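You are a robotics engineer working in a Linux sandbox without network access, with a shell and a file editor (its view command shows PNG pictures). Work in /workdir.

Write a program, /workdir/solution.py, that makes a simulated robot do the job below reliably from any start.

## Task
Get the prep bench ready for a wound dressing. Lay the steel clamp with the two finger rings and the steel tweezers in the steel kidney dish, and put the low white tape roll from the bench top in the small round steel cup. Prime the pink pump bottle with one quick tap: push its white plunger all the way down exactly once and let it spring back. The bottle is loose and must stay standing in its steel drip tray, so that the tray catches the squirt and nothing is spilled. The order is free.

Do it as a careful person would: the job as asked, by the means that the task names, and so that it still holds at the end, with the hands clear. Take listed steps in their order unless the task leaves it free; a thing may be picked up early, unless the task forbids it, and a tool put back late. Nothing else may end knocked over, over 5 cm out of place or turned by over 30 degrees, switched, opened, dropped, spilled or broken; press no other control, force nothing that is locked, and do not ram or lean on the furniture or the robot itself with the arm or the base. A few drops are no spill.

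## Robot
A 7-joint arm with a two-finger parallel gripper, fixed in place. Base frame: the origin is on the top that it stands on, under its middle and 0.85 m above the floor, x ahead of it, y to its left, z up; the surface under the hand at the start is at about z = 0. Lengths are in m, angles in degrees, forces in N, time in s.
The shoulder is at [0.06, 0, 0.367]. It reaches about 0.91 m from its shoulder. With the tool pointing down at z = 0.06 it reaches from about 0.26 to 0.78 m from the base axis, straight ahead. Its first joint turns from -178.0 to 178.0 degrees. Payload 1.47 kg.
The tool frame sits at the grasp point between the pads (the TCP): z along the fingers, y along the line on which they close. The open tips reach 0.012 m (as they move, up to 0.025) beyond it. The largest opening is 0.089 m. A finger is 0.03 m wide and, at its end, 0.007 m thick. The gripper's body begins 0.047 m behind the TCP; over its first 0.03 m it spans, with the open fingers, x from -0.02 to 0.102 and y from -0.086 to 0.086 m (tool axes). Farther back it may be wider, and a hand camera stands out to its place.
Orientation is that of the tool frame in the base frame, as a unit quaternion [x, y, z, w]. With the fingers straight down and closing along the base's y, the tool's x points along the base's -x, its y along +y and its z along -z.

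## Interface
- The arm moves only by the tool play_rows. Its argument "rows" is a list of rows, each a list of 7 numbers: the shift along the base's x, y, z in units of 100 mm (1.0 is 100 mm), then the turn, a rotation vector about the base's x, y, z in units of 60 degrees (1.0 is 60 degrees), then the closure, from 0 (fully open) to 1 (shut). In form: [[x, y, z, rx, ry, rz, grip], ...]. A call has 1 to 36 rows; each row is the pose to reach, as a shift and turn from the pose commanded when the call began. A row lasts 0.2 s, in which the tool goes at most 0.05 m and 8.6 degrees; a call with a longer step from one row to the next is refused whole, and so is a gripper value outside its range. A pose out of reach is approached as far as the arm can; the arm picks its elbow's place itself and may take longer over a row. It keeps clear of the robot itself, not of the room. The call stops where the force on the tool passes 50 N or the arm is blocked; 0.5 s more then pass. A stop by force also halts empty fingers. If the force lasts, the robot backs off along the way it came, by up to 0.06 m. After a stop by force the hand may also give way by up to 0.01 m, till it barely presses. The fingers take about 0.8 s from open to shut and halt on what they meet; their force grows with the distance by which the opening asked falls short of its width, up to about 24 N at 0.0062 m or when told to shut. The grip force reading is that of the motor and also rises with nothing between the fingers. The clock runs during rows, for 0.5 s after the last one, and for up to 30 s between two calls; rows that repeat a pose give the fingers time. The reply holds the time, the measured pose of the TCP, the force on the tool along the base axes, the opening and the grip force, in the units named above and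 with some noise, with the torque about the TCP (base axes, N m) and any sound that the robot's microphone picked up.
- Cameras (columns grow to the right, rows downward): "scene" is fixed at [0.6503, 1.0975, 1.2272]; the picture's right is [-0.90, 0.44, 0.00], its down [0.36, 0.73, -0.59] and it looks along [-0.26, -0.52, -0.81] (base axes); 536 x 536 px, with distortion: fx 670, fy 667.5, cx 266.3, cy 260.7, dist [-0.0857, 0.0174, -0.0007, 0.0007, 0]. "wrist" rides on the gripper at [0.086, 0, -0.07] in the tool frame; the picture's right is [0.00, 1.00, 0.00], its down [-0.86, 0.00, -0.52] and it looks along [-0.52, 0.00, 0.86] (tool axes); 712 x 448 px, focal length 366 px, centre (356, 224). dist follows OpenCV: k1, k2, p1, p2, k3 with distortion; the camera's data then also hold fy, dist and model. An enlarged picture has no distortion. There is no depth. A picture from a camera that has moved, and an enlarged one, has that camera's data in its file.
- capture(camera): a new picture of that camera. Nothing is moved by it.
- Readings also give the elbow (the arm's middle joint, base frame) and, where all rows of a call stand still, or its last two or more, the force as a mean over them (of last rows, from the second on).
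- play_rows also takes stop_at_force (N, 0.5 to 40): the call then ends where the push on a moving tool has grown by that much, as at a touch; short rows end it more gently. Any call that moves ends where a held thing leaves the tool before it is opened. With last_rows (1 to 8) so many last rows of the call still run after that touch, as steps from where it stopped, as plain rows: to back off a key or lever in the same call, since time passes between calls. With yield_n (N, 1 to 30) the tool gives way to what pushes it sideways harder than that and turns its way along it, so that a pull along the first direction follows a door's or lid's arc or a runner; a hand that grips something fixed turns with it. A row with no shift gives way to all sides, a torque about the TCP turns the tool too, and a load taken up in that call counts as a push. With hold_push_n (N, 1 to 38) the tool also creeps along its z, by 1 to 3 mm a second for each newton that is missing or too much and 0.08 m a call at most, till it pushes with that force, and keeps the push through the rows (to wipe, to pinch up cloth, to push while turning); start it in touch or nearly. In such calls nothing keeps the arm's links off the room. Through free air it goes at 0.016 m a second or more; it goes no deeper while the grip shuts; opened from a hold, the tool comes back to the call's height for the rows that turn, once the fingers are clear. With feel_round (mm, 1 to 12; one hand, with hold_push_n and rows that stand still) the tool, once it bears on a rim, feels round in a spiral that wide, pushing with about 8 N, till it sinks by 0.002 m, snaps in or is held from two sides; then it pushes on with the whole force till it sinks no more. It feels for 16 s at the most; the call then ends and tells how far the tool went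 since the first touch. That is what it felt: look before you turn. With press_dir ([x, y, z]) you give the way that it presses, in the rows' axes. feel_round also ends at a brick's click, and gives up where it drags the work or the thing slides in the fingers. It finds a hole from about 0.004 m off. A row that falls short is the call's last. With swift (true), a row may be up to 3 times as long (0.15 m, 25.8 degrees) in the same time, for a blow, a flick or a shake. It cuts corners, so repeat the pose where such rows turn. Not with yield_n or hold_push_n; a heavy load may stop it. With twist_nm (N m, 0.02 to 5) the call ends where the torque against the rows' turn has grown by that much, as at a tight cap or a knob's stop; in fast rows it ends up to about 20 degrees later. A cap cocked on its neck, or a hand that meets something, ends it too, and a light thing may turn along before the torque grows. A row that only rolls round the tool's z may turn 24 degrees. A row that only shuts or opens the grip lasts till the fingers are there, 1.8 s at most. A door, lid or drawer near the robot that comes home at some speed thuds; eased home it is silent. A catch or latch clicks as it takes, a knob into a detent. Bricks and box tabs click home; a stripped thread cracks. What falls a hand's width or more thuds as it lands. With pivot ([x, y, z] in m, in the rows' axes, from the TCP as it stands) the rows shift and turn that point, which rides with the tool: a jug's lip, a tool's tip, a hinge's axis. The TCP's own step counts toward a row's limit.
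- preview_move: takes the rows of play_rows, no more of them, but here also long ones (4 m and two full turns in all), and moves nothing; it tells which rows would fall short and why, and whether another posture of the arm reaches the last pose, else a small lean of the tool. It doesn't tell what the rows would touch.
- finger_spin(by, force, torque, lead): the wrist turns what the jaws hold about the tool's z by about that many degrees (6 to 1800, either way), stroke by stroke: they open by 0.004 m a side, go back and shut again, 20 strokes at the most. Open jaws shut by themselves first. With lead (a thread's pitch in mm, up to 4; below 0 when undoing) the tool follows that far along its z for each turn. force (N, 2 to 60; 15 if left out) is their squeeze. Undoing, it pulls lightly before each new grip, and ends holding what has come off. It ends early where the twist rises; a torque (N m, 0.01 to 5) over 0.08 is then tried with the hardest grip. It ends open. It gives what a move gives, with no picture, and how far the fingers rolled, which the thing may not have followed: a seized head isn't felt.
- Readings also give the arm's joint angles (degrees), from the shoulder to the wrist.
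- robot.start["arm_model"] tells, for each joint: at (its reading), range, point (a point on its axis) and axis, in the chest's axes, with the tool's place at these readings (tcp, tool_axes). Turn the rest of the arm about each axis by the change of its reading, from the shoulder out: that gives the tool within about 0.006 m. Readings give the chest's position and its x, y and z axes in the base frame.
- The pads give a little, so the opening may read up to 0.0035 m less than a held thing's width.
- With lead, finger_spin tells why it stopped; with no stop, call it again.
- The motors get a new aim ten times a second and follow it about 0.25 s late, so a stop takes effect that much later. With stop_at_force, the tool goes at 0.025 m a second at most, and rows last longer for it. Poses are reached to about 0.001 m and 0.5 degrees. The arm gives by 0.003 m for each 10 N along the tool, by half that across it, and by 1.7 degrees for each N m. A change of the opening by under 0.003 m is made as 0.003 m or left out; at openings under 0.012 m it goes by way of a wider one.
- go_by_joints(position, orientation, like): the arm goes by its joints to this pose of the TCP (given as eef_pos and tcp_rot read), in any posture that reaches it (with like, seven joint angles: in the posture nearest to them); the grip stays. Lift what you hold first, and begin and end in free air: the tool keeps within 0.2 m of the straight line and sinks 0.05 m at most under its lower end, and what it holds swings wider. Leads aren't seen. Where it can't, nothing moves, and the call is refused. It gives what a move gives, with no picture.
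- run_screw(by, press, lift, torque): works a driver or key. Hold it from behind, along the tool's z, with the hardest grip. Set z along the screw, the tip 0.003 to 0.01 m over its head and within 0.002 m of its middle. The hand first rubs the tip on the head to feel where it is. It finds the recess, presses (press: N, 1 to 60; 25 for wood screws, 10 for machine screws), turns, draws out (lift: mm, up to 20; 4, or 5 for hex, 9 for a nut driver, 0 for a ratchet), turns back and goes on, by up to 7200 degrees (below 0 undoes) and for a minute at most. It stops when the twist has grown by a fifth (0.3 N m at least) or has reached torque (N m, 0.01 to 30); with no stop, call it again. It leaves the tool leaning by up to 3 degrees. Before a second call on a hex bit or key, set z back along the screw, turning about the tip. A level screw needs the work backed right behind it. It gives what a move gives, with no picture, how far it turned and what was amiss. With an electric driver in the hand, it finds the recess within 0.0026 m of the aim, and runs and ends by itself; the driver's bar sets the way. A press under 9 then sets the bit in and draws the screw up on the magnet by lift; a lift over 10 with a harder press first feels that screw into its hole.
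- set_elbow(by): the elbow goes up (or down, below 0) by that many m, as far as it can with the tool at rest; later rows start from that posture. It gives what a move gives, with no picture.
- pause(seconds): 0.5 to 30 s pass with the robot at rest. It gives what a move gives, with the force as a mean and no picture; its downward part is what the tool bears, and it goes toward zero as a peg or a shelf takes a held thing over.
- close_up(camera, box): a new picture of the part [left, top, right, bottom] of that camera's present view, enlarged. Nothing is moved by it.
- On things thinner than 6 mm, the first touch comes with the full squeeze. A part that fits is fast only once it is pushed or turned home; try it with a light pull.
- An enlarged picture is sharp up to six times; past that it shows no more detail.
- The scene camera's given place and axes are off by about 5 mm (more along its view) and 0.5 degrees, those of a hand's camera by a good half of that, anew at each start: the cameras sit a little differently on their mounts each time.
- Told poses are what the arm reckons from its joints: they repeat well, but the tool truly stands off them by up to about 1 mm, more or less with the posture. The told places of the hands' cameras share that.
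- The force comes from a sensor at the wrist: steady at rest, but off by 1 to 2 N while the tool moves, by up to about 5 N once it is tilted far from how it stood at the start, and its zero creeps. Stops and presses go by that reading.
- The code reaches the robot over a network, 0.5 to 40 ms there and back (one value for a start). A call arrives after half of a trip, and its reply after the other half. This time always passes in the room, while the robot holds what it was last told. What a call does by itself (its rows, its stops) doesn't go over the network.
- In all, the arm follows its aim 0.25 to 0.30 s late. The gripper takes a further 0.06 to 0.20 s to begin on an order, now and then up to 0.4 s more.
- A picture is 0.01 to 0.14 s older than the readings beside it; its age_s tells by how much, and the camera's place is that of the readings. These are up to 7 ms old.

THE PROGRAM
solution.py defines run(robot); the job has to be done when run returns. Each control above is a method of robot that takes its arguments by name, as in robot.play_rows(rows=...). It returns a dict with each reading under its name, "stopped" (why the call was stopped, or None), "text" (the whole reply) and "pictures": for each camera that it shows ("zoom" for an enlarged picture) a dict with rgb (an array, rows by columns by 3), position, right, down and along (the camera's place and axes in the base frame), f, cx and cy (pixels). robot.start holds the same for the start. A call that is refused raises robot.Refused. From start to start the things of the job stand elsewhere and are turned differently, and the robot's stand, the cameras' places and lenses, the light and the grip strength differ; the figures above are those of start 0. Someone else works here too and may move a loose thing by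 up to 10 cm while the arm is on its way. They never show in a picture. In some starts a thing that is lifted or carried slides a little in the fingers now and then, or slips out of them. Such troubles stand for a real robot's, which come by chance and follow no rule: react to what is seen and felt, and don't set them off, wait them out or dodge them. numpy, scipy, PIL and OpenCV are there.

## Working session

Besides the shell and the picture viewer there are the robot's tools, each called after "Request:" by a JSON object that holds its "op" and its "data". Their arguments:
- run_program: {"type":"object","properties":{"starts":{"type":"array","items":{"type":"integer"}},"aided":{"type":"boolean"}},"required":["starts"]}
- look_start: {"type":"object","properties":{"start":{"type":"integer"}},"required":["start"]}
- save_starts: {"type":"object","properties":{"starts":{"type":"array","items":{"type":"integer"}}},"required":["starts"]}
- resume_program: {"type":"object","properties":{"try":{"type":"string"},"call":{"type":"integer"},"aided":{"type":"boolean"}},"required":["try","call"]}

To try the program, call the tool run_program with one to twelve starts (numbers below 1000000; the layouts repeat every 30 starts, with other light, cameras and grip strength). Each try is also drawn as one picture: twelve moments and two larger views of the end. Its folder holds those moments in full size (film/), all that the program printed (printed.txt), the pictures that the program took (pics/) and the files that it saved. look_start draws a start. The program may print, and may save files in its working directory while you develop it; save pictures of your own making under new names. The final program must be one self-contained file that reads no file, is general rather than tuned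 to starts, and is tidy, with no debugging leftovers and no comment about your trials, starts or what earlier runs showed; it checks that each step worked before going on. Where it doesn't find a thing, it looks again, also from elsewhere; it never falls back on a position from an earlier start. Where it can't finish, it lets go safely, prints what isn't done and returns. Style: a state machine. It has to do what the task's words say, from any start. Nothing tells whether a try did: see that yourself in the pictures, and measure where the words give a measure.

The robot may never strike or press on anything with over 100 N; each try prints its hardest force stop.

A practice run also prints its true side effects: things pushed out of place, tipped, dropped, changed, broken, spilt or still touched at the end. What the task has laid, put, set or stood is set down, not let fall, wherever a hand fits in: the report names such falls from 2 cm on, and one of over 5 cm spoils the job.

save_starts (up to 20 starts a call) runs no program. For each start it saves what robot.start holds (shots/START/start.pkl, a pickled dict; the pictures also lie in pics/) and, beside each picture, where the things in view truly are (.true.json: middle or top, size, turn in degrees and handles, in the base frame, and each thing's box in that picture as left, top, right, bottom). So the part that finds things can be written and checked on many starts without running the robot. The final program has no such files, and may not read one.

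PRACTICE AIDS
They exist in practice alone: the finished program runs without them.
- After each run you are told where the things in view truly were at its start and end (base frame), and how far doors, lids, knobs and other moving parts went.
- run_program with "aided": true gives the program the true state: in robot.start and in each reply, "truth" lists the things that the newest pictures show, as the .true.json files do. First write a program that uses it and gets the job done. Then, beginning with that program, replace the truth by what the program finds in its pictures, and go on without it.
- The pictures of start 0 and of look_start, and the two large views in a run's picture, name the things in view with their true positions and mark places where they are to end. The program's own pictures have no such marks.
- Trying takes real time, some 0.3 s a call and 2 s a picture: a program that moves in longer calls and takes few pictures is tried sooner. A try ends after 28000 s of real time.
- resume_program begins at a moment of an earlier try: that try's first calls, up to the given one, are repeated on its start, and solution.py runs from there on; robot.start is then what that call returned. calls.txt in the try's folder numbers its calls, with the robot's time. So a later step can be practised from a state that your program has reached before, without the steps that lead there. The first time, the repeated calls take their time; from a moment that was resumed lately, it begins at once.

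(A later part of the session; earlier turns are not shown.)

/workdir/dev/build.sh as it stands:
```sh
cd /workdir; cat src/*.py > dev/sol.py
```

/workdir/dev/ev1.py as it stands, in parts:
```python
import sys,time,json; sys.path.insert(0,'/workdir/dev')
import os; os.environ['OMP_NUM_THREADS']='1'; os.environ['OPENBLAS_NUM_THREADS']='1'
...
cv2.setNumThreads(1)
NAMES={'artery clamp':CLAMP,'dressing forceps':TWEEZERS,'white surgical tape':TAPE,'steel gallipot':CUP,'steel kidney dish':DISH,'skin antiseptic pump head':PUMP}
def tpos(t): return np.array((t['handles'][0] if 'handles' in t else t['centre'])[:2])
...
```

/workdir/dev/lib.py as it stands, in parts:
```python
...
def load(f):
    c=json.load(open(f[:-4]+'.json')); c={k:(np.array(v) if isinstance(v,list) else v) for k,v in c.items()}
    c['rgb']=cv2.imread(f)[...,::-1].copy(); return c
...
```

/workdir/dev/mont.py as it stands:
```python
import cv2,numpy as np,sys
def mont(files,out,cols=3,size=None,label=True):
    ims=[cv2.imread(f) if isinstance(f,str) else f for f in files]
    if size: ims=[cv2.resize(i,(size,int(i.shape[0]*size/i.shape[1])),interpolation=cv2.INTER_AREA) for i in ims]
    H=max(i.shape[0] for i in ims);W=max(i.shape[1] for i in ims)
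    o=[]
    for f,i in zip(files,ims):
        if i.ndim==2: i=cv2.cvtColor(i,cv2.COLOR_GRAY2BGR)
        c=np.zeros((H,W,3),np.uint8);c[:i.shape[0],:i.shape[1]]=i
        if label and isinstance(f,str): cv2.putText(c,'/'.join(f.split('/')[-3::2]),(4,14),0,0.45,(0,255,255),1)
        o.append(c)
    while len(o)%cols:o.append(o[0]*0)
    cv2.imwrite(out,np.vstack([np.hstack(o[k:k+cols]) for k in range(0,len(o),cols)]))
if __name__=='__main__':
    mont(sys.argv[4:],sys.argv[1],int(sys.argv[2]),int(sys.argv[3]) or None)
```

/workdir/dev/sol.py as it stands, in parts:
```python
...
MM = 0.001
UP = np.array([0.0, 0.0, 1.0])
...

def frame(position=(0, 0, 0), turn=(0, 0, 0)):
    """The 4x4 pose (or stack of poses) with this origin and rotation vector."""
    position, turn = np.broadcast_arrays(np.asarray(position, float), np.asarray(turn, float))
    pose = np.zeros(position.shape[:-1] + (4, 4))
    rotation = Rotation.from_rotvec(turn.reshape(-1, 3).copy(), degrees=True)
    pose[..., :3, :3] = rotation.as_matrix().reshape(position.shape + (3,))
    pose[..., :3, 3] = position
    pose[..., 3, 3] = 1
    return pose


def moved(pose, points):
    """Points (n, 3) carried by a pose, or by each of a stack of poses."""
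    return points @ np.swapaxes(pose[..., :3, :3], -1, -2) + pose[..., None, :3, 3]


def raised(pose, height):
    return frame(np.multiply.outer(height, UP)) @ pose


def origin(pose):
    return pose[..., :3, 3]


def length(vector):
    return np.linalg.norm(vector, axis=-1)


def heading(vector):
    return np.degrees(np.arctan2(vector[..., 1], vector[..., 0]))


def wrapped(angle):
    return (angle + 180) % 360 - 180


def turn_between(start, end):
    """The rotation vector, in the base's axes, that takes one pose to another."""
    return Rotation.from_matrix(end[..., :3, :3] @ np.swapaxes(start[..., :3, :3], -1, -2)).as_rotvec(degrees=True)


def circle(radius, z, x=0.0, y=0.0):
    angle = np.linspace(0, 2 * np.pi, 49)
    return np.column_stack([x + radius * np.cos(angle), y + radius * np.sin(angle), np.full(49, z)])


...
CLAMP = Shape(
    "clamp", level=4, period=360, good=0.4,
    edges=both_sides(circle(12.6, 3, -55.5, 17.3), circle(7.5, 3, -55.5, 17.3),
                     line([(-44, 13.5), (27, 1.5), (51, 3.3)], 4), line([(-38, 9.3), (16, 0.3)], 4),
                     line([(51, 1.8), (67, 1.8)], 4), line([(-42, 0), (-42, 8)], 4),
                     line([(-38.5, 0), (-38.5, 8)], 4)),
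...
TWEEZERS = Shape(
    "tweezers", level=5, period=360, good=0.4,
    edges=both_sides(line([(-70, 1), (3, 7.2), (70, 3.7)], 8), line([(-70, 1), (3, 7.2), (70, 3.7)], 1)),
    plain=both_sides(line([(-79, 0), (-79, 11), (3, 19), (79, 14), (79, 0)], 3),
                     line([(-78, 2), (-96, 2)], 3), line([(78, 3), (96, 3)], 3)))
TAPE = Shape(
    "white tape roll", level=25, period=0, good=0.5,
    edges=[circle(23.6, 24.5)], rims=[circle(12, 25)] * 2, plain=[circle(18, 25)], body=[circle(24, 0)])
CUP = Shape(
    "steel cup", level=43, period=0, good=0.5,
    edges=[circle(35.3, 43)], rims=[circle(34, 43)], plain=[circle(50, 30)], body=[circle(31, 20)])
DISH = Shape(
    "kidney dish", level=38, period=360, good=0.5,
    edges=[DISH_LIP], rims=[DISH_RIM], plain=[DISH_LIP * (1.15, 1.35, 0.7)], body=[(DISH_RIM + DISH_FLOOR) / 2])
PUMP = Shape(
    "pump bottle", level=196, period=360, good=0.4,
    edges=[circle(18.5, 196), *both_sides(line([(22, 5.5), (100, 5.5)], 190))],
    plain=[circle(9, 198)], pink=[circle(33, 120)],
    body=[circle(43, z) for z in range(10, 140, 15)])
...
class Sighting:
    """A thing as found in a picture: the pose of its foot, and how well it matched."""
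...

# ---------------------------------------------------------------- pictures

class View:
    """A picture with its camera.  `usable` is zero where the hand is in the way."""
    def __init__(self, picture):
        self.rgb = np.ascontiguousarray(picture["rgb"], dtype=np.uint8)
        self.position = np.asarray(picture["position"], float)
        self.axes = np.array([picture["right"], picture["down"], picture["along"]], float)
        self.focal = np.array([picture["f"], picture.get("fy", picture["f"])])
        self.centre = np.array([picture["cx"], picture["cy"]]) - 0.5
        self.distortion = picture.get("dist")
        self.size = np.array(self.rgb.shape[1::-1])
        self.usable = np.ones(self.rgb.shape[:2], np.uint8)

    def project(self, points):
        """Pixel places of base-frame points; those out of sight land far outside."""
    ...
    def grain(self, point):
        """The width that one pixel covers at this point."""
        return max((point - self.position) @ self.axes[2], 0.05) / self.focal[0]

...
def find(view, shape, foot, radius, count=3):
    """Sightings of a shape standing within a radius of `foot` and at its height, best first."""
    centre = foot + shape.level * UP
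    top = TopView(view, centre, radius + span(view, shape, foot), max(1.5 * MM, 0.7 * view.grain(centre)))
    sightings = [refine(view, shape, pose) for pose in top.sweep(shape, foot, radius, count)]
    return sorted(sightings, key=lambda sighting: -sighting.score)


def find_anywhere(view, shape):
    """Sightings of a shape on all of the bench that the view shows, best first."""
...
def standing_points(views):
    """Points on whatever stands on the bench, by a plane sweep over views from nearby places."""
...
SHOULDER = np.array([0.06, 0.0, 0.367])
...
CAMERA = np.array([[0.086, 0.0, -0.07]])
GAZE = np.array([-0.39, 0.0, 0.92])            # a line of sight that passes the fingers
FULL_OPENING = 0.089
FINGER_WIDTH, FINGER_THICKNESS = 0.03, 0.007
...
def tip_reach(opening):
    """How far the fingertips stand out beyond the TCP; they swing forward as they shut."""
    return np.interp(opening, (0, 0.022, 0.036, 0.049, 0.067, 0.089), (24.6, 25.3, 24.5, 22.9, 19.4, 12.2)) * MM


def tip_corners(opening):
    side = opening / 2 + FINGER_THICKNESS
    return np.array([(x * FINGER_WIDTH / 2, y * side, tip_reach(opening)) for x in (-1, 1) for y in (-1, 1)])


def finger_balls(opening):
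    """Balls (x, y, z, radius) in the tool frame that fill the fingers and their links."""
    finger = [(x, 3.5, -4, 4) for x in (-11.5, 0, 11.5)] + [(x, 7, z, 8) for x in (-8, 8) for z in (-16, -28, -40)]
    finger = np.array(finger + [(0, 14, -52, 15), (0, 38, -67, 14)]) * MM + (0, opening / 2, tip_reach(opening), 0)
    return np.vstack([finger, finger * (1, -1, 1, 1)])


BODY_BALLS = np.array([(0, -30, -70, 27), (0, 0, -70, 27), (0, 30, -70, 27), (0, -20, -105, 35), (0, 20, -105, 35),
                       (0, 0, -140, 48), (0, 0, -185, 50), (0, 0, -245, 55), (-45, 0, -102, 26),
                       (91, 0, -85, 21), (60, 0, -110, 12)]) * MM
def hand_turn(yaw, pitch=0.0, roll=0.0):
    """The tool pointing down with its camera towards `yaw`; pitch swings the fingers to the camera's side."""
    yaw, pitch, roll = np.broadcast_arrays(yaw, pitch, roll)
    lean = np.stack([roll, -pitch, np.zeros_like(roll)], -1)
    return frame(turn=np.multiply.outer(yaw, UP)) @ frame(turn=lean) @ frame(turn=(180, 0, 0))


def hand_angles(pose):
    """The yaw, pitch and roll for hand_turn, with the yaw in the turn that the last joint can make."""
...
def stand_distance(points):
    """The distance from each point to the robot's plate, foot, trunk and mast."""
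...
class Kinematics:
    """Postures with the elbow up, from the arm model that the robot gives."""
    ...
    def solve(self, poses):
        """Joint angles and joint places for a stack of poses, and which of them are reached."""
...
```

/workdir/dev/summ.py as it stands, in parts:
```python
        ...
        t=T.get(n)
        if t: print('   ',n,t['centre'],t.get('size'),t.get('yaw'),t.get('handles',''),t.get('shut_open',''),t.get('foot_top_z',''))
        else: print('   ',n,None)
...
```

```bash
cd /workdir && cat > src/50_arm.py <<'E'
class Setback(Exception):
    """A step did not work out."""


@dataclass
class Load:
    """A thing in the fingers: its pose in the tool frame, and the opening at which it was gripped."""
    shape: Shape
    seat: np.ndarray
    width: float


def hand_balls(opening, load=None):
    balls = [finger_balls(opening), BODY_BALLS]
    if load:
        balls.append(np.insert(moved(load.seat, load.shape.body[::2]), 3, 4 * MM, axis=1))
    return np.vstack(balls)


def straight(start, end, step):
    """Poses along the straight way, at most a step and a few degrees apart."""
    shift, turn = origin(end) - origin(start), turn_between(start, end)
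    count = int(max(length(shift) / step, length(turn) / 6)) + 1
    shares = np.arange(1, count + 1)[:, None] / count
    return frame(origin(start) + shares * shift, shares * turn) @ frame(-origin(start)) @ start


class Arm:
    """The robot's controls in terms of poses."""

    ROWS_PER_CALL = 36

    def __init__(self, robot):
        self.robot, self.reading = robot, robot.start
        self.opening = FULL_OPENING
        self.load = None

    @property
    def pose(self):
        return frame(self.reading["eef_pos"], Rotation.from_quat(self.reading["tcp_rot"]).as_rotvec(degrees=True))

    @property
    def width(self):
        return self.reading["gripper_width"]

    @property
    def balls(self):
        return hand_balls(self.width, self.load)

    def rows(self, poses, start):
        closure = np.full(len(poses), 1 - self.opening / FULL_OPENING)
        return np.column_stack([(origin(poses) - origin(start)) / 0.1, turn_between(start, poses) / 60, closure]).tolist()

    def can_follow(self, poses):
        some = poses[np.unique(np.linspace(0, len(poses) - 1, self.ROWS_PER_CALL).round().astype(int))]
        return "would fall short" not in self.robot.preview_move(rows=self.rows(some, self.pose))["text"]

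    def play(self, poses, **options):
        """Run through the poses; gives the reason if the arm was stopped on the way."""
        for first in range(0, len(poses), self.ROWS_PER_CALL):
            rows = self.rows(poses[first:first + self.ROWS_PER_CALL], self.pose)
            self.reading = self.robot.play_rows(rows=rows, **options)
            if self.reading["stopped"]:
                break
        return self.reading["stopped"]

    def follow(self, poses):
        if self.play(poses):
            raise Setback(self.reading["stopped"])
        if length(origin(self.pose) - origin(poses[-1])) > 0.01:
            raise Setback("the arm fell short of its aim")

    def glide(self, goal, step=0.02):
        self.follow(straight(self.pose, goal, step))

    def feel_for(self, goal, overrun):
        """Go to a pose where a touch is due, and on downward; gives the height of the touch over that pose."""
        slow_from = raised(goal, 8 * MM)
        way = [straight(self.pose, slow_from, 5 * MM), straight(slow_from, raised(goal, -overrun), 1.3 * MM)]
        touched = self.play(np.concatenate(way), stop_at_force=TOUCH_FORCE)
        return origin(self.pose)[2] - origin(goal)[2] if touched else -np.inf

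    def set_opening(self, opening):
        self.opening = opening
        self.play(self.pose[None])

    def raise_elbow(self):
        if abs(self.reading["joint angles"][2]) > 12:
            self.reading = self.robot.set_elbow(by=0.3)

    def masked(self, view):
        """The view, with the hand and its load marked as in the way."""
        for centre, radius in zip(moved(self.pose, self.balls[:, :3]), self.balls[:, 3]):
            if (centre - view.position) @ view.axes[2] > 2 * radius:
                pixel = view.project(centre).round().astype(int)
                cv2.circle(view.usable, pixel, int((radius + 4 * MM) / view.grain(centre)), 0, -1)
        return view

    def picture(self, camera="wrist"):
        return self.masked(View(self.robot.capture(camera=camera)["pictures"][camera]))

    def panorama(self, camera, tiles):
        """The camera's whole view in finer detail, put together from close-ups."""
        whole = self.robot.start["pictures"][camera]
        size = np.array(whole["rgb"].shape[1::-1])
        focal, centre = whole["f"] * tiles, np.array([whole["cx"], whole["cy"]]) * tiles
        canvas = np.zeros((size[1] * tiles, size[0] * tiles, 4), np.uint8)
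        for tile in itertools.product(range(tiles), repeat=2):
            box = np.clip([size * tile / tiles - 8, size * np.add(tile, 1) / tiles + 8], 0, size)
            part = self.robot.close_up(camera=camera, box=box.astype(int).ravel().tolist())["pictures"]["zoom"]
            scale = focal / part["f"]
            warp = np.column_stack([scale * np.eye(2), centre - 0.5 - scale * View(part).centre])
            cv2.warpAffine(cv2.cvtColor(View(part).rgb, cv2.COLOR_RGB2RGBA), warp, canvas.shape[1::-1], canvas,
                           borderMode=cv2.BORDER_TRANSPARENT)
        view = View({**part, "rgb": canvas[..., :3], "f": focal, "cx": centre[0], "cy": centre[1]})
        view.usable = cv2.erode(canvas[..., 3] // 255, np.ones((9, 9)))
        return self.masked(view)


E
cat > src/60_planner.py <<'E'
# ---------------------------------------------------------------- planning

TOUCH_FORCE = 3.5   # N
HOVER = 0.075       # the hand lines up this far from where it is to work
EYE_HEIGHT = 0.38


@dataclass
class Option:
    """A pose to work at, the pose from which it is approached, and what speaks against it."""
    final: np.ndarray
    hover: np.ndarray
    cost: float
    opening: float = FULL_OPENING
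    seat: np.ndarray = None
    is_detour: bool = False


class Planner:
    """Knows where things stand, and chooses poses and routes that keep clear of them."""

    def __init__(self, start):
        self.kinematics = Kinematics(start)
        self.places = {}
        self.clutter = np.empty((0, 3))
        self.open_sky = np.vstack([circle(0.2, 0), circle(0.05, 0, *start["eef_pos"][:2])])[:, :2]

    def note(self, shape, pose):
        self.places[shape] = pose
        self.open_sky = np.vstack([self.open_sky, circle(0.05, 0, *origin(pose)[:2])[:, :2]])
        self.open_sky = self.open_sky[ConvexHull(self.open_sky).vertices]

    def note_clutter(self, points, target):
        """Replace what was known round the target by newly measured points, less those on known things."""
        for shape, pose in self.places.items():
            body = moved(pose, shape.body)
            points = points[(beyond(body[:, :2], points) > 0.008) | (points[:, 2] > body[:, 2].max() + 0.03)]
        self.clutter = np.vstack([self.clutter[length((self.clutter - target)[:, :2]) > 0.12], points])

    def strain(self, poses, balls, ignore=()):
        """How awkward or tight each pose is; infinite where the arm can't be there."""
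        angles, joints, reached = self.kinematics.solve(poses)
        forearm = joints[:, 5:6] + np.linspace(0, 0.6, 4)[:, None] * (joints[:, 3:4] - joints[:, 5:6])
        centres = np.concatenate([moved(poses, balls[:, :3]), forearm], 1)
        radii = np.append(balls[:, 3], [0.05] * 4)
        solids = [moved(pose, shape.body) for shape, pose in self.places.items() if shape not in ignore]
        tree = cKDTree(np.vstack([self.clutter, *solids]))
        to_things = (tree.query(centres, distance_upper_bound=0.1)[0] - radii).min(1)
        to_stand = (stand_distance(centres) - radii).min(1)
        to_bench = (centres[..., 2] - radii)[:, radii > 0.01].min(1)
        overhang = (beyond(self.open_sky, centres) * (centres[..., 2] + radii > 0.42)).max(1)
        bend = np.abs(angles)
        awkward = [(bend[:, 6] - 145) / 15, (bend[:, 4] - 50) / 30, (bend[:, 3] - 160) / 8, (50 - bend[:, 3]) / 10,
                   (15 - angles[:, 5]) / 15, overhang / 0.015]
        strain = sum(np.maximum(0, term) ** 2 for term in awkward)
        strain += sum(12 * np.exp(-gap / 0.008) for gap in (to_things, to_stand - 0.005, to_bench))
        return np.where(reached & (to_stand > 0.003) & (to_things > -0.002) & (to_bench > 0.002), strain, np.inf)

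    def weighed(self, options, balls, ignore=()):
        """The options that the arm can take, with their strain added, best first."""
        poses = np.array([(option.final, option.hover) for option in options])
        strains = self.strain(poses.reshape(-1, 4, 4), balls, ignore).reshape(-1, 2).max(1)
        options = [replace(option, cost=option.cost + strain) for option, strain in zip(options, strains)]
        return sorted((option for option in options if option.cost < np.inf), key=lambda option: option.cost)

    def routes(self, start, goal, balls):
        """Clear ways from one pose to another, best first."""
        ways = [arc(start, goal, lift, radius) for lift in (0, 0.06, 0.14, 0.25) for radius in (None, 0.3, 0.42, 0.55)]
        strains = np.split(self.strain(np.concatenate(ways), balls), np.cumsum([len(way) for way in ways]))
        costs = [(strain + 1) @ length(np.diff(origin(way), axis=0, prepend=[origin(start)]))
                 if np.isfinite(strain[2:]).all() else np.inf for way, strain in zip(ways, strains)]
        return [ways[i] for i in np.argsort(costs) if costs[i] < np.inf]

    def looks(self, target):
        """Poses from which the hand camera looks down at a point."""
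        yaws, pitches = np.meshgrid(heading(target - SHOULDER) + np.arange(-150, 151, 30), np.arange(-10, 71, 10))
        options = []
        for turn in hand_turn(yaws.ravel(), pitches.ravel()):
            gaze = turn[:3, :3] @ GAZE
            camera = target + gaze * (EYE_HEIGHT - target[2] / 2) / gaze[2]
            hidden = np.mean([stand_distance(np.linspace(spot, camera, 40)).min() == 0
                              for spot in target + circle(0.05, 0)[::6]])
            pose = frame(camera) @ turn @ frame(-CAMERA[0])
            options.append(Option(pose, pose, 15 * (1 + gaze[2]) + 10 * hidden))
        return self.weighed(options, hand_balls(FULL_OPENING))

    def grasps(self, shape, pose, goal):
        """Ways to grip a thing, weighed together with the way to set it down afterwards."""
        options = []
        for grip in GRIPS[shape]:
            holds = []
            for yaw, pitch in itertools.product(grip.yaws, PITCHES):
                seat = np.linalg.inv(grip.hold(yaw, pitch))
                for skew in grip.skews:
                    final = pose @ grip.hold(yaw + skew, pitch)
                    cost = grip.cost + (pitch / 25) ** 2 + abs(skew) / 8
                    holds.append(Option(final, final @ frame(-HOVER * UP), cost, grip.opening, seat))
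            for option in self.weighed(holds, hand_balls(grip.opening), [shape])[:12]:
                landings = self.landings(Load(shape, option.seat, grip.width), goal)
                onward = min([landing.cost for landing in landings[:1]] + [DETOUR_COST])
                options.append(replace(option, cost=option.cost + onward))
        return options

    def landings(self, load, goal):
        """Ways to set a held thing down in its goal."""
        options = []
        for lay, cost in LAYS[load.shape]:
            final = self.places[goal] @ lay @ np.linalg.inv(load.seat)
            options.append(Option(final, raised(final, HOVER), cost))
        return self.weighed(options, hand_balls(load.width + RELEASE), [load.shape, CUP if goal is CUP else None])

    def taps(self):
        """Poses with the shut fingertips resting on the middle of the plunger."""
        top = origin(self.places[PUMP]) + PLUNGER_HEIGHT * UP
        options = []
        for yaw, pitch in itertools.product(range(-60, 61, 20), range(15, 66, 5)):
            edge = np.array([-FINGER_WIDTH / 2, 0, tip_reach(0)])
            final = frame(top) @ hand_turn(heading(top - SHOULDER) + yaw, pitch) @ frame(-edge)
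            options.append(Option(final, raised(final, 0.05), (yaw / 20) ** 2 + ((pitch - 35) / 15) ** 2, 0.0))
        return self.weighed(options, hand_balls(0), [PUMP])


def beyond(region, points):
    """How far each point lies outside the convex hull of a region, seen from above."""
    sides = ConvexHull(region).equations
    return np.maximum(0, (points[..., :2] @ sides[:, :2].T + sides[:, 2]).max(-1))


def arc(start, goal, lift, radius):
    """Poses along a smooth swing round the shoulder that rises first, and bends towards a radius if one is given."""
    offsets = [origin(pose) - SHOULDER for pose in (start, goal)]
    ends = np.array([[length(offset[:2]), heading(offset), offset[2], *hand_angles(pose)]
                     for offset, pose in zip(offsets, (start, goal))])
    guides = ends[[0, 0, 1, 1]]
    guides[1:3, 2] = ends[:, 2].max() + lift
    if radius:
        guides[1:3, 0] = radius
    for count in itertools.count(3, 2):
        t = (1 - np.cos(np.linspace(0.3, np.pi - 0.3, count)) / np.cos(0.3))[:, None] / 2
        reach, bearing, height, *angles = (((1, 3, 3, 1) * t ** (0, 1, 2, 3) * (1 - t) ** (3, 2, 1, 0)) @ guides).T
        places = np.column_stack([reach * np.cos(np.radians(bearing)), reach * np.sin(np.radians(bearing)), height])
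        poses = frame(SHOULDER + places) @ hand_turn(*angles)
        if length(np.diff(places, axis=0)).max() < 0.04 and length(turn_between(poses[:-1], poses[1:])).max() < 8:
            return poses[1:]


E
cat > src/55_grips.py <<'E'
@dataclass
class Grip:
    """A place on a thing where the fingertips can pinch it."""
    spot: tuple
    width: float
    opening: float
    yaws: tuple
    skews: tuple = (0,)
    cost: float = 0.0

    def hold(self, yaw, pitch):
        """The hand's pose in the thing's frame.  A leaning hand pinches with the lower corners of its tips."""
        contact = np.array([-np.clip(pitch, -11, 11) * MM, 0, tip_reach(self.width)])
        pose = frame(self.spot) @ hand_turn(yaw, pitch) @ frame(-contact)
        return raised(pose, max(0, -moved(pose, tip_corners(self.opening))[:, 2].min()))


PITCHES = (0, -10, 10, -20, 20, -30, 30, -38, 40, 50)
SKEWS = (0, -12, 12, -24, 24)
GRIPS = {
    CLAMP: [Grip((-0.008, 0, 0), 0.018, 0.045, (0, 180), SKEWS), Grip((0.035, 0, 0), 0.006, 0.04, (0, 180), SKEWS, 1)],
    TWEEZERS: [Grip((0, 0, 0), 0.012, 0.04, (0, 180), SKEWS), Grip((0.03, 0, 0), 0.012, 0.04, (0, 180), SKEWS, 1),
               Grip((-0.025, 0, 0), 0.012, 0.04, (0, 180), SKEWS, 1)],
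    TAPE: [Grip((0, 0, 0.0195), 0.045, 0.067, range(0, 360, 30))],
}
LAYS = {
    CLAMP: [(frame((way * 0.011, 0.007, 0.004), (0, 0, 90 - way * 86)) @ frame(turn=(0, tilt, 0)), abs(tilt) / 4)
            for way in (1, -1) for tilt in (0, -10, 10)],
    TWEEZERS: [(frame((0, 0.01, 0.004), (0, 0, yaw)) @ frame(turn=(0, tilt, 0)), abs(tilt) / 4)
               for yaw in (0, 180) for tilt in (0, -10, 10)],
    TAPE: [(frame((0, 0, 0.0235), (0, 0, yaw)), 0) for yaw in range(0, 360, 30)],
}
RELEASE = 0.008
DETOUR_COST = 15
PLUNGER_HEIGHT, PLUNGER_TRAVEL = 0.198, 0.018


E
cat > src/70_job.py <<'E'
# ---------------------------------------------------------------- the job

class State(Enum):
    SURVEY = auto()
    CHOOSE = auto()
    INSPECT = auto()
    APPROACH = auto()
    GRASP = auto()
    CARRY = auto()
    SET_DOWN = auto()
    CHECK = auto()
    AIM = auto()
    TAP = auto()
    RECOVER = auto()
    FINISH = auto()


@dataclass
class Step:
    thing: Shape
    goal: Shape = None
    done: bool = False
    setbacks: int = 0
    trouble: str = ""


class Job:
    def __init__(self, robot):
        self.robot, self.arm, self.planner = robot, Arm(robot), Planner(robot.start)
        self.steps = [Step(TWEEZERS, DISH), Step(CLAMP, DISH), Step(TAPE, CUP), Step(PUMP)]
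        self.step = self.plan = None

    def run(self):
        state = State.SURVEY
        while state:
            try:
                state = getattr(self, state.name.lower())()
            except (Setback, self.robot.Refused) as setback:
                print("setback", state, setback)
                self.step.setbacks += 1
                self.step.trouble = str(setback)
                state = State.FINISH if state is State.RECOVER else State.RECOVER

    def locate(self, shape, view):
        sightings = find(view, shape, origin(self.planner.places[shape]), 0.14)
        if not sightings or sightings[0].score < shape.good:
            sightings = find(self.arm.picture("scene"), shape, origin(self.planner.places[shape]), 0.3)
        if not sightings or sightings[0].score < shape.good:
            raise Setback(f"the {shape.name} is not to be seen")
        self.planner.note(shape, sightings[0].pose)

    def head_for(self, options):
        """Go to the hover of the best option that can be reached; tells whether the hand was there already."""
        start = self.arm.pose

        def distance(option):
            return length(origin(option.hover) - origin(start)) + length(turn_between(start, option.hover)) * 1.5 * MM

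        for option in sorted(options, key=lambda option: option.cost + 2 * np.sqrt(distance(option)))[:12]:
            for route in self.planner.routes(start, option.hover, self.arm.balls)[:2]:
                if self.arm.can_follow(np.concatenate([route, straight(option.hover, option.final, 0.04)])):
                    self.plan = option
                    if not self.arm.load:
                        self.arm.opening = option.opening
                    self.arm.follow(route)
                    return distance(option) < 0.015
        raise Setback(f"no clear way to reach the place")

    def survey(self):
        for camera, tiles in (("scene", 3), ("wrist", 2)):
            view = self.arm.panorama(camera, tiles)
            for shape in (CLAMP, TWEEZERS, TAPE, CUP, DISH, PUMP):
                sightings = find_anywhere(view, shape)
                if sightings and sightings[0].score > shape.good:
                    self.planner.note(shape, sightings[0].pose)
        return State.CHOOSE

    def choose(self):
        for self.step in self.steps:
            if not self.step.done and self.step.setbacks < 4:
                return State.INSPECT if self.step.goal else State.AIM
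        return State.FINISH

    def inspect(self):
        for shape in (self.step.goal, self.step.thing):
            target = origin(self.planner.places[shape])
            self.arm.raise_elbow()
            self.head_for(self.planner.looks(target))
            views = [self.arm.picture()]
            self.locate(shape, views[0])
            for turn in (135, -135):
                aside = frame(turn=(heading(target - SHOULDER) + turn) * UP)[:3, 0] * 0.03
                self.arm.glide(frame(aside) @ self.plan.final, 0.045)
                views.append(self.arm.picture())
            self.planner.note_clutter(standing_points(views), target)
        return State.APPROACH

    def approach(self):
        thing = self.step.thing
        if self.head_for(self.planner.grasps(thing, self.planner.places[thing], self.step.goal)):
            return State.GRASP
        self.locate(thing, self.arm.picture())
        return State.APPROACH

    def grasp(self):
        thing, arm = self.step.thing, self.arm
        height = arm.feel_for(self.plan.final, 0 if thing is TAPE else 6 * MM)
        print("  touch", round(height * 1000, 1), arm.reading["ft_force"])
        if height > 3 * MM:
            raise Setback("the fingers met something on the way down")
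        if thing is not TAPE:
            arm.glide(raised(arm.pose, 1.8 * MM))
        arm.set_opening(0)
        print("  width", arm.width, arm.reading["ft_force"], arm.reading["eef_pos"])
        if arm.width < 1.5 * MM:
            raise Setback("the fingers shut on nothing")
        arm.load = Load(thing, self.plan.seat, arm.width)
        self.source = self.planner.places.pop(thing)
        arm.glide(self.plan.hover, 0.015)
        self.arm.picture()
        return State.CARRY

    def carry(self):
        if self.head_for(self.planner.landings(self.arm.load, self.step.goal)):
            return State.SET_DOWN
        self.locate(self.step.goal, self.arm.picture())
        return State.CARRY

    def set_down(self):
        arm = self.arm
        height = arm.feel_for(self.plan.final, 8 * MM)
        print("  touch", round(height * 1000, 1), arm.reading["ft_force"], arm.width, arm.reading["stopped"])
        arm.glide(raised(arm.pose, 1.5 * MM))
        arm.set_opening(arm.width + RELEASE)
        self.planner.note(arm.load.shape, arm.pose @ arm.load.seat)
        arm.load = None
        arm.glide(self.plan.hover, 0.015)
        return State.CHECK

    def check(self):
        self.arm.set_opening(FULL_OPENING)
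        self.locate(self.step.goal, self.arm.picture())
        self.planner.places.pop(self.step.thing)
        self.step.done = True
        return State.CHOOSE

    def aim(self):
        self.arm.raise_elbow()
        if self.head_for(self.planner.taps()):
            return State.TAP
        self.locate(PUMP, self.arm.picture())
        return State.AIM

    def tap(self):
        arm, rest = self.arm, self.plan.final
        outward = (origin(self.planner.places[PUMP]) - SHOULDER) * (1, 1, 0)
        reach = length(outward)
        give = 36 * (0.264 + 1.37 * reach ** 2) * MM
        stroke = -(PLUNGER_TRAVEL + give) * UP - outward * give * 0.187 / reach ** 2
        arm.glide(raised(rest, 4 * MM))
        stopped = arm.play(frame(np.outer((0.6, 0.9, 1), stroke)) @ rest)
        print("  tap", ((origin(arm.pose) - origin(rest)) * 1000).round(1), arm.reading["ft_force"], stopped)
        arm.reading = self.robot.play_rows(rows=arm.rows(np.array([raised(rest, 0.02)]), arm.pose if stopped else frame(stroke) @ rest), swift=True)
        arm.glide(self.plan.hover)
        self.step.done = True
        self.locate(PUMP, arm.picture())
        return State.CHOOSE

    def recover(self):
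        arm = self.arm
        if arm.load:
            self.planner.note(arm.load.shape, frame(origin(arm.pose) * (1, 1, 0)))
            if arm.width > 0.0015:
                arm.feel_for(raised(arm.pose, -origin(arm.pose @ arm.load.seat)[2]), 0.01)
                arm.set_opening(arm.width + RELEASE)
            arm.load = None
        arm.play(straight(arm.pose, arm.pose @ frame(-0.06 * UP), 0.02))
        return State.CHOOSE

    def finish(self):
        for step in self.steps:
            if not step.done:
                print("Not done:", step.thing.name, step.trouble)


def run(robot):
    Job(robot).run()
E
cat > dev/hook.py <<'E'
"""dev wrapper: logs, saves views with truth, optional truth-based finding"""
import os,sys,pickle,time,importlib
sys.path.insert(0,'/workdir/dev')
import sol; importlib.reload(sol)
from sol import *
NAMES={CLAMP:'artery clamp',TWEEZERS:'dressing forceps',TAPE:'white surgical tape',CUP:'steel gallipot',DISH:'steel kidney dish',PUMP:'skin antiseptic pump head'}
def tpose(t,shape):
    if shape.name==PUMP.name:
        h=np.array(t['handles'][0]); return frame((*h[:2],0),heading(np.array(t['centre'])-h)*UP)
    return frame((*t['centre'][:2],t['foot_top_z'][0]),(t['yaw'] if shape.period else 0)*UP)
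class Spy:
    def __init__(s,robot):
        s._r=robot; s.truth={}; s.fresh=set(); s.log=open('log.txt','w'); s.n=0; s.upd(robot.start); s.last=robot.start
    def say(s,*a): print(*a,file=s.log,flush=True)
    def upd(s,r):
        if r.get('truth') and r.get('pictures'):
            T=r['truth']; T=T['things'] if isinstance(T,dict) and 'things' in T else T
            s.fresh=set()
            for t in T:
                o=s.truth.get(t['name'])
                if o and np.linalg.norm(np.subtract(o['centre'],t['centre']))>0.003: s.say('   TRUTH',t['name'],o['centre'],'->',t['centre'],t.get('yaw'),t.get('tilt'))
                s.truth[t['name']]=t; s.fresh.add(t['name'])
    def __getattr__(s,k):
        a=getattr(s._r,k)
        if k in('start','Refused'): return a
        def f(**kw):
            r=a(**kw); s.upd(r)
            if 'eef_pos' in r and k!='preview_move':
                s.last=r; s.say(f"  {k} n={len(kw.get('rows',[]))} t={r['time']} p={r['eef_pos']} F={r['ft_force']} w={r['gripper_width']} q={np.round(r['joint angles']).astype(int).tolist()}",(r['stopped'] or '')[:90],'SHORT' if 'out of reach' in r['text'] else '',*[f'{x}={r[x]}' for x in r if 'sound' in x or 'heard' in x])
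            elif k=='preview_move' and 'short' in r['text']: s.say('  preview',r['text'][:200])
            return r
        return f
def run(robot,cheat=False,save=True):
    spy=Spy(robot); os.makedirs('views',exist_ok=True); cur={'state':''}
    job=sol.Job(spy)
    for st in sol.State:
        def wrap(name):
            g=getattr(job,name)
            def f():
                cur['state']=name; t=time.process_time(); spy.say('STATE',name,job.step.thing.name if job.step else '')
                try: return g()
                except (sol.Setback,robot.Refused) as e: spy.say('SETBACK',name,job.step.thing.name if job.step else '',e); raise
                finally:
                    dt=time.process_time()-t
                    if dt>1: spy.say(f'   cpu {dt:.1f}')
                    if name in('approach','carry','aim') and job.plan: spy.say('   plan',origin(job.plan.final).round(3),hand_angles(job.plan.final).round(),round(job.plan.cost,1))
            setattr(job,name,f)
        wrap(st.name.lower())
    m0=job.arm.masked
    def masked(v):
        v=m0(v); spy.n+=1; v.n=spy.n; arm=job.arm
        if arm.load and NAMES[arm.load.shape] in spy.fresh:
            t=spy.truth[NAMES[arm.load.shape]]; e=arm.pose@arm.load.seat; d=np.linalg.inv(e)@tpose(t,arm.load.shape)
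            spy.say('   held',(origin(d)*1000).round(1),round(float(heading(d[:3,0]))) if arm.load.shape.period else '','tilt',t.get('tilt'),'cz',round((t['centre'][2]-e[2,3])*1000,1))
        if save:
            d={k:x for k,x in v.__dict__.items() if k in('position','axes','focal','centre','distortion','size')}
            pickle.dump(dict(view=d,rgb=cv2.imencode('.png',v.rgb)[1],usable=cv2.imencode('.png',v.usable)[1],truth=dict(spy.truth),fresh=set(spy.fresh),state=cur['state'],thing=job.step.thing.name if job.step else '',pose=arm.pose,width=arm.width,load=(arm.load.shape.name,arm.load.seat) if arm.load else None),open(f'views/{spy.n:03d}_{cur["state"]}.pkl','wb'))
        return v
    job.arm.masked=masked
    if cheat:
        def tf(view,shape,*a,**k):
            t=spy.truth.get(NAMES[shape]); return [Sighting(tpose(t,shape),1.0)] if t and (NAMES[shape] in spy.fresh or not a) else []
        sol.find=sol.find_anywhere=tf
    n0=job.planner.note
    def note(shape,pose):
        t=spy.truth.get(NAMES[shape]); e=''
        if t:
            T=tpose(t,shape); e=f"err {((origin(pose)-origin(T))*1000).round(1)} {round(float(wrapped(heading(pose[:3,0])-heading(T[:3,0]))))}"
        spy.say('   note',shape.name,origin(pose).round(3),round(float(heading(pose[:3,0]))),e,'view',spy.n); n0(shape,pose)
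    job.planner.note=note
    try: job.run()
    finally: np.save('clutter.npy',job.planner.clutter); spy.say('END',spy.last['time'],'cpu',round(time.process_time()))
E
sh dev/build.sh; cat > solution.py <<'E'
import sys; sys.path.insert(0,'/workdir/dev')
import hook
def run(robot): hook.run(robot,cheat=True)
E
python3 -c "
import sys; sys.path.insert(0,'dev'); import hook"; df -h /workdir | tail -1
```

```text
/dev/vda        252G  1.5G   80G   2% /
```

Request:
{"op": "run_program", "data": {"starts": [1], "aided": true}}

```text
start 1: the program ran to its end; ended at 139 s after 131 calls; force stops 0; side effects: none; picture: runs/009_start1/film.png
truly, at the start (base frame, m): artery clamp middle [0.398, 0.456, 0.003], turned 44.0 degrees; steel kidney dish middle [0.365, 0.571, 0.019], turned 43.0 degrees; dressing forceps middle [0.22, 0.349, 0.004], turned 24.0 degrees; white surgical tape middle [0.291, 0.227, 0.013], turned -46.0 degrees; steel gallipot middle [0.094, 0.445, 0.021], turned -39.0 degrees; skin antiseptic pump head middle [0.623, 0.566, 0.188], slid to -0.0 (shut 0.0, open 0.018)
truly, at the end (base frame, m): artery clamp middle [0.367, 0.584, 0.014], turned 47.0 degrees; steel kidney dish middle [0.364, 0.571, 0.019], turned 43.0 degrees; dressing forceps middle [0.357, 0.578, 0.007], turned -137.0 degrees; white surgical tape middle [0.093, 0.446, 0.017], turned 75.0 degrees; steel gallipot middle [0.093, 0.446, 0.021], turned -39.0 degrees; skin antiseptic pump head middle [0.623, 0.567, 0.188], slid to -0.0 (shut 0.0, open 0.018); skin antiseptic pump middle [0.636, 0.58, 0.082], turned -45.0 degrees; steel instrument tray middle [0.615, 0.559, 0.012], turned 45.0 degrees; specimen pot cap middle [0.488, 0.743, 0.063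], turned 45.0 degrees; specimen pot middle [0.488, 0.743, 0.033], turned 45.0 degrees; dermatoscope button middle [0.592, 0.864, 0.1], slid to -0.0 (shut 0.0, open 0.004); beige surgical tape middle [0.523, 0.368, 0.013], turned -45.0 degrees; dermatoscope middle [0.579, 0.877, 0.089], turned 45.0 degrees; used syringe middle [0.474, 0.842, 0.011], turned 52.0 degrees; top dressing drawer middle [0.533, 0.616, -0.147], slid to 0.0 (shut 0.0, open 0.4)
truly, parts that move: skin antiseptic pump head slides from 0 (shut) to 18 (open) mm: -0 at the start, -0 to 10.7 on the way, -0 at the end; dosing pump start key slides from 0 (shut) to 4 (open) mm: -0 at the start, -0 to -0 on the way, -0 at the end; dermatoscope button slides from 0 (shut) to 4 (open) mm: -0 at the start, -0 to -0 on the way, -0 at the end; vortex speed dial turns from 0 (shut) to 200 (open) degrees: 0 at the start, 0 to 0 on the way, 0 at the end; vortex mixer switch turns from -7 (shut) to 7 (open) degrees: -7 at the start, -7 to -7 on the way, -7 at the end; analyser run key slides from 0 (shut) to 4 (open) mm: -0 at the start, -0 to -0 on the way, -0 at the end; top drug drawer slides from 0 (shut) to 400 (open) mm: 0 at the start, 0 to 0 on the way, 0 at the end; top dressing drawer slides from 0 (shut) to 400 (open) mm: 0 at the start, 0 to 0 on the way, 0 at the end
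  touch -0.5 [0.6, -0.3, 0.9]
  width 0.0149 [0.1, -0.2, -0.1] [0.2195, 0.3488, 0.0266]
  touch 0.5 [0.1, -0.3, 0.6] 0.0149 stopped in row 24: the force on the tool changed by as much as was asked; the commanded pose now lies on the row's line, as far along as the tool got
  touch -0.5 [-0.1, -0.3, 0.6]
  width 0.0223 [-0.3, -0.2, 0.3] [0.3886, 0.4458, 0.0279]
  touch 8.4 [0.4, -0.4, 0.6] 0.0223 stopped in row 16: the force on the tool changed by as much as was asked; the commanded pose now lies on the row's line, as far along as the tool got
  touch -inf [0.4, -0.2, 0.1]
  width 0.0437 [-0.1, -0.2, 2.1] [0.2938, 0.2227, 0.0447]
  touch -3.3 [0.6, -0.3, 0.6] 0.0437 stopped in row 26: the force on the tool changed by as much as was asked; the commanded pose now lies on the row's line, as far along as the tool got
  tap [ -0.1  -0.2 -11.2] [-1.3, -2.7, 9.8] stopped in row 3: the arm was blocked; the commanded pose is now the measured one
```

View /workdir/runs/009_start1/film.png

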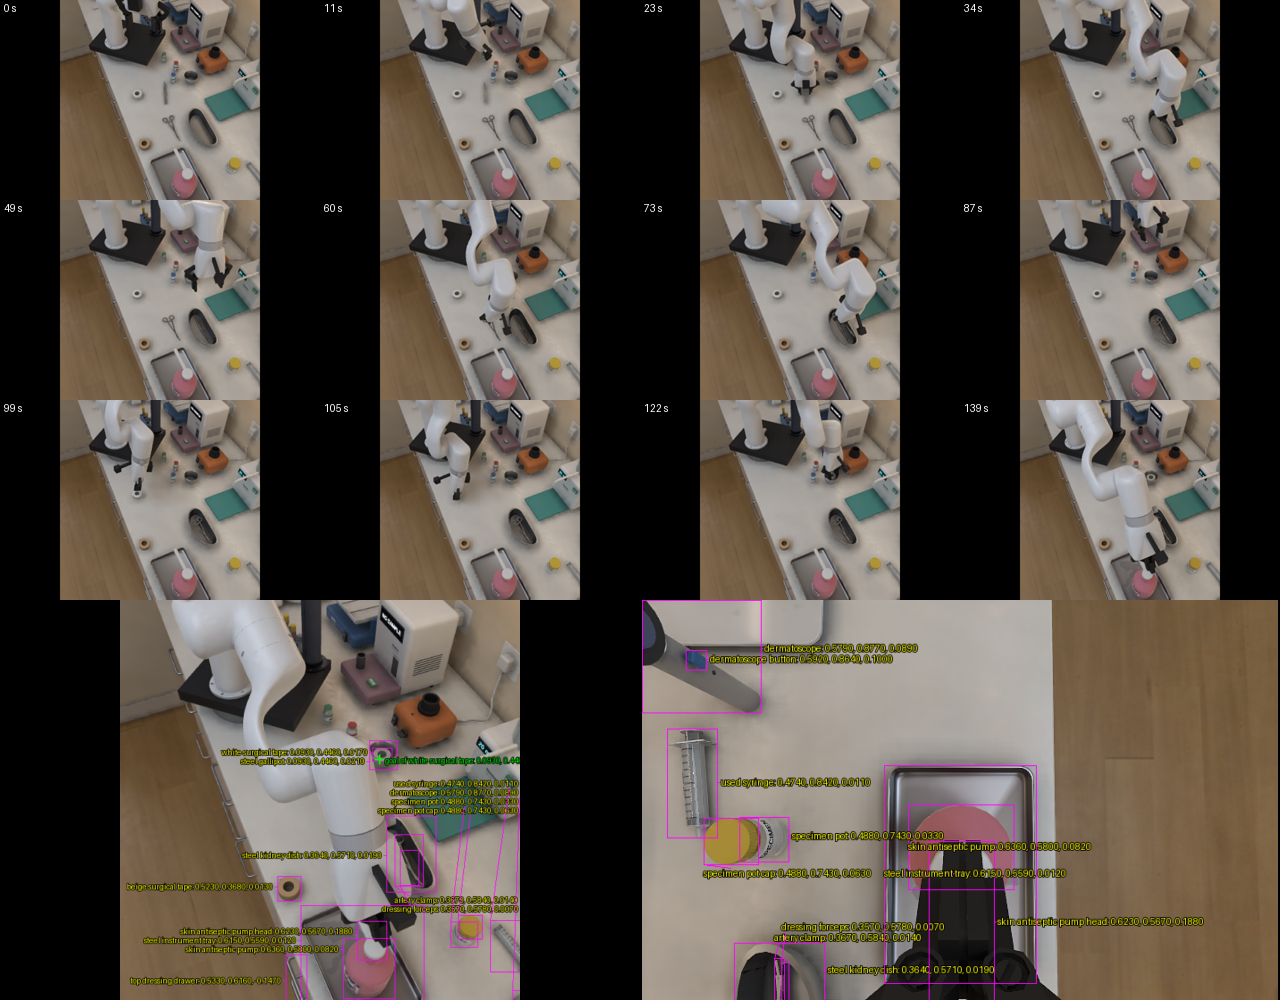

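```bash
cd /workdir && grep -v "^  play_rows" runs/009_start1/log.txt | cut -c1-170 | head -70; tail -22 runs/009_start1/log.txt | cut -c1-220
```

```text
STATE survey 
   note clamp [0.398 0.456 0.   ] 44 err [0. 0. 0.] 0 view 1
   note tweezers [0.22  0.349 0.   ] 24 err [0. 0. 0.] 0 view 1
   note white tape roll [0.291 0.227 0.   ] 0 err [0. 0. 0.] 0 view 1
   note steel cup [0.094 0.445 0.   ] 0 err [0. 0. 0.] 0 view 1
   note kidney dish [0.365 0.571 0.   ] 43 err [0. 0. 0.] 0 view 1
   note pump bottle [0.636 0.58  0.   ] -133 err [0. 0. 0.] 0 view 1
   note clamp [0.398 0.456 0.   ] 44 err [0. 0. 0.] 0 view 2
   note tweezers [0.22  0.349 0.   ] 24 err [0. 0. 0.] 0 view 2
   note white tape roll [0.291 0.227 0.   ] 0 err [0. 0. 0.] 0 view 2
   note steel cup [0.094 0.445 0.   ] 0 err [0. 0. 0.] 0 view 2
   note kidney dish [0.365 0.571 0.   ] 43 err [0. 0. 0.] 0 view 2
   note pump bottle [0.636 0.58  0.   ] -133 err [0. 0. 0.] 0 view 2
STATE choose 
STATE inspect tweezers
   note kidney dish [0.365 0.571 0.   ] 43 err [0. 0. 0.] 0 view 3
   note tweezers [0.22  0.349 0.   ] 24 err [0. 0. 0.] 0 view 6
   cpu 1.2
STATE approach tweezers
   note tweezers [0.22  0.349 0.   ] 24 err [0. 0. 0.] 0 view 9
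   plan [0.22  0.349 0.025] [204.  -0.  -0.] 9.2
STATE approach tweezers
   plan [0.22  0.349 0.025] [204.  -0.  -0.] 9.2
STATE grasp tweezers
   TRUTH dressing forceps [0.22, 0.349, 0.004] -> [0.22, 0.349, 0.078] 24.0 1
   held [-0.1  0.1 -2.1] 0 tilt 1 cz 2.9
STATE carry tweezers
   TRUTH dressing forceps [0.22, 0.349, 0.078] -> [0.358, 0.578, 0.082] -137.0 1
   held [ 0.7 -0.  -1.6] 0 tilt 1 cz 2.4
   note kidney dish [0.365 0.571 0.   ] 43 err [0. 0. 0.] 0 view 11
   plan [0.358 0.578 0.029] [43. -0. -0.] 10.5
STATE carry tweezers
   plan [0.358 0.578 0.029] [43. -0. -0.] 10.5
STATE set_down tweezers
   note tweezers [0.358 0.578 0.006] -137 err [  0.2   0.3 -72. ] 0 view 11
STATE check tweezers
   TRUTH dressing forceps [0.358, 0.578, 0.082] -> [0.357, 0.578, 0.007] -137.0 0
   note kidney dish [0.364 0.571 0.   ] 43 err [0. 0. 0.] 0 view 12
STATE choose tweezers
STATE inspect clamp
   note kidney dish [0.364 0.571 0.   ] 43 err [0. 0. 0.] 0 view 13
  set_elbow n=0 t=53.7 p=[0.3402, 0.5234, 0.2853] F=[0.8, 0.1, 0.2] w=0.0888 q=[86, 16, -24, 111, -7, 37, 38]  SHORT
   note clamp [0.398 0.456 0.   ] 44 err [0. 0. 0.] 0 view 16
   cpu 1.4
STATE approach clamp
   note clamp [0.398 0.456 0.   ] 44 err [0. 0. 0.] 0 view 19
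   plan [0.388 0.447 0.027] [ 44. -10.  -0.] 9.3
STATE approach clamp
   plan [0.388 0.447 0.027] [ 44. -10.  -0.] 9.3
STATE grasp clamp
   TRUTH artery clamp [0.398, 0.456, 0.003] -> [0.407, 0.465, 0.075] 44.0 0
   held [-0.1  0.  -1.4] 0 tilt 0 cz 1.6
STATE carry clamp
   TRUTH artery clamp [0.407, 0.465, 0.075] -> [0.368, 0.585, 0.081] 47.0 0
   held [ 0.6 -0.1 -1.2] 0 tilt 0 cz 1.8
   note kidney dish [0.364 0.571 0.   ] 43 err [0. 0. 0.] 0 view 21
   plan [0.358 0.574 0.031] [ 47. -10.  -0.] 10.6
STATE carry clamp
   plan [0.358 0.574 0.031] [ 47. -10.  -0.] 10.6
STATE set_down clamp
   note clamp [0.367 0.584 0.014] 47 err [ -1.4  -1.2 -64.4] 0 view 21
STATE check clamp
   TRUTH artery clamp [0.368, 0.585, 0.081] -> [0.367, 0.584, 0.014] 47.0 0
   note kidney dish [0.364 0.571 0.   ] 43 err [0. 0. 0.] 0 view 22
STATE choose clamp
STATE inspect white tape roll
  set_elbow n=0 t=83.2 p=[0.3583, 0.5739, 0.1055] F=[0.3, -0.5, -0.7] w=0.0888 q=[70, 61, -15, 61, 16, 70, 7]  SHORT
   note steel cup [0.094 0.445 0.   ] 0 err [0. 0. 0.] 0 view 23
   note white tape roll [0.291 0.227 0.   ] 0 err [0. 0. 0.] 0 view 26
   cpu 1.4
STATE check white tape roll
  play_rows n=1 t=126.9 p=[0.0971, 0.4496, 0.1421] F=[0.5, -0.3, 0.2] w=0.0888 q=[70, 13, 15, 140, -22, 20, 44]  
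   TRUTH white surgical tape [0.094, 0.445, 0.111] -> [0.093, 0.446, 0.017] 75.0 0
   note steel cup [0.093 0.446 0.   ] 0 err [0. 0. 0.] 0 view 32
STATE choose white tape roll
STATE aim pump bottle
  set_elbow n=0 t=127.8 p=[0.0972, 0.4496, 0.1421] F=[0.6, -0.4, 0.1] w=0.0888 q=[70, 13, 15, 140, -22, 20, 44]  SHORT
  play_rows n=24 t=133.2 p=[0.6342, 0.578, 0.2771] F=[0.9, 0.3, 0.3] w=0.0 q=[40, 54, 9, 60, -11, 32, 5]  
   note pump bottle [0.636 0.58  0.   ] -133 err [0. 0. 0.] 0 view 33
   plan [0.635 0.579 0.227] [45. 35. -0.] 0.0
STATE aim pump bottle
  play_rows n=2 t=134.3 p=[0.6345, 0.5792, 0.2763] F=[0.9, -0.4, 0.3] w=0.0 q=[40, 54, 8, 60, -11, 32, 6]  
   plan [0.635 0.579 0.227] [45. 35. -0.] 0.0
STATE tap pump bottle
  play_rows n=3 t=135.5 p=[0.6349, 0.5788, 0.2313] F=[0.7, -0.1, 0.3] w=0.0 q=[40, 57, 8, 61, -11, 27, 6]  
  play_rows n=3 t=137.1 p=[0.6346, 0.5785, 0.2156] F=[-1.3, -2.7, 9.8] w=0.0 q=[40, 57, 7, 66, -12, 19, 7] stopped in row 3: the arm was blocked; the commanded pose is now the measured one 
  play_rows n=1 t=138.1 p=[0.6341, 0.5777, 0.2378] F=[1.1, -0.3, 0.0] w=0.0 q=[40, 56, 8, 61, -11, 28, 6]  
  play_rows n=2 t=139.0 p=[0.6348, 0.5787, 0.2774] F=[0.9, 0.4, -0.2] w=0.0 q=[40, 54, 8, 60, -11, 32, 5]  
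   note pump bottle [0.636 0.58  0.   ] -135 err [0. 0. 0.] 0 view 34
STATE choose pump bottle
STATE finish pump bottle
END 139.0 cpu 9
```

```bash
cd /workdir && cat > dev/vw.py <<'E'
import os; os.environ['OMP_NUM_THREADS']='1'; os.environ['OPENBLAS_NUM_THREADS']='1'
import sys,glob,pickle,time; sys.path.insert(0,'/workdir/dev')
from hook import *
from mont import mont
cv2.setNumThreads(1)
SH={s.name:s for s in NAMES}
def lv(f):
    d=pickle.load(open(f,'rb')); w=d['view']
    v=View(dict(rgb=cv2.imdecode(d['rgb'],1),position=w['position'],right=w['axes'][0],down=w['axes'][1],along=w['axes'][2],f=w['focal'][0],fy=w['focal'][1],cx=w['centre'][0]+.5,cy=w['centre'][1]+.5,dist=w['distortion']))
    v.usable=cv2.imdecode(d['usable'],0); v.d=d; return v
def img(v):
    im=v.rgb[...,::-1].copy(); c,_=cv2.findContours(1-v.usable,cv2.RETR_LIST,1); cv2.drawContours(im,c,-1,(0,255,255),1); return im
def dots(im,v,P,col=None):
    for p,q in zip(v.project(P),P):
        c=col or [int(x) for x in cv2.applyColorMap(np.uint8([[min(255,q[2]*1200)]]),cv2.COLORMAP_JET)[0,0]]
        cv2.circle(im,tuple(int(round(a)) for a in p),0 if col else 1,c,-1)
    return im
E
cat > dev/st.py <<'E'
from vw import *
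F=sorted(glob.glob(sys.argv[1]+'/views/*inspect.pkl')); o=[]
for i in map(int,sys.argv[2:]):
    V=[lv(f) for f in F[3*i:3*i+3]]; t=time.time(); P=standing_points(V); print(len(P),time.time()-t)
    o.append(dots(img(V[0]),V[0],P))
mont(o,'dev/a.png',2)
E
python3 - <<'E'
import sys; sys.path.insert(0,'dev')
from vw import *
F=sorted(glob.glob('runs/009_start1/views/*inspect.pkl')); o=[]
for i in (0,4):
    V=[lv(f) for f in F[3*i:3*i+3]]; t=time.time(); P=standing_points(V); print(len(P),time.time()-t)
    o.append(dots(img(V[0]),V[0],P))
for n in (19,21,22,31): o.append(img(lv(glob.glob(f'runs/009_start1/views/{n:03d}*')[0])))
mont(o,'dev/a.png',2)
E
```

```text
1883 0.5014505386352539
2649 0.49074482917785645
```

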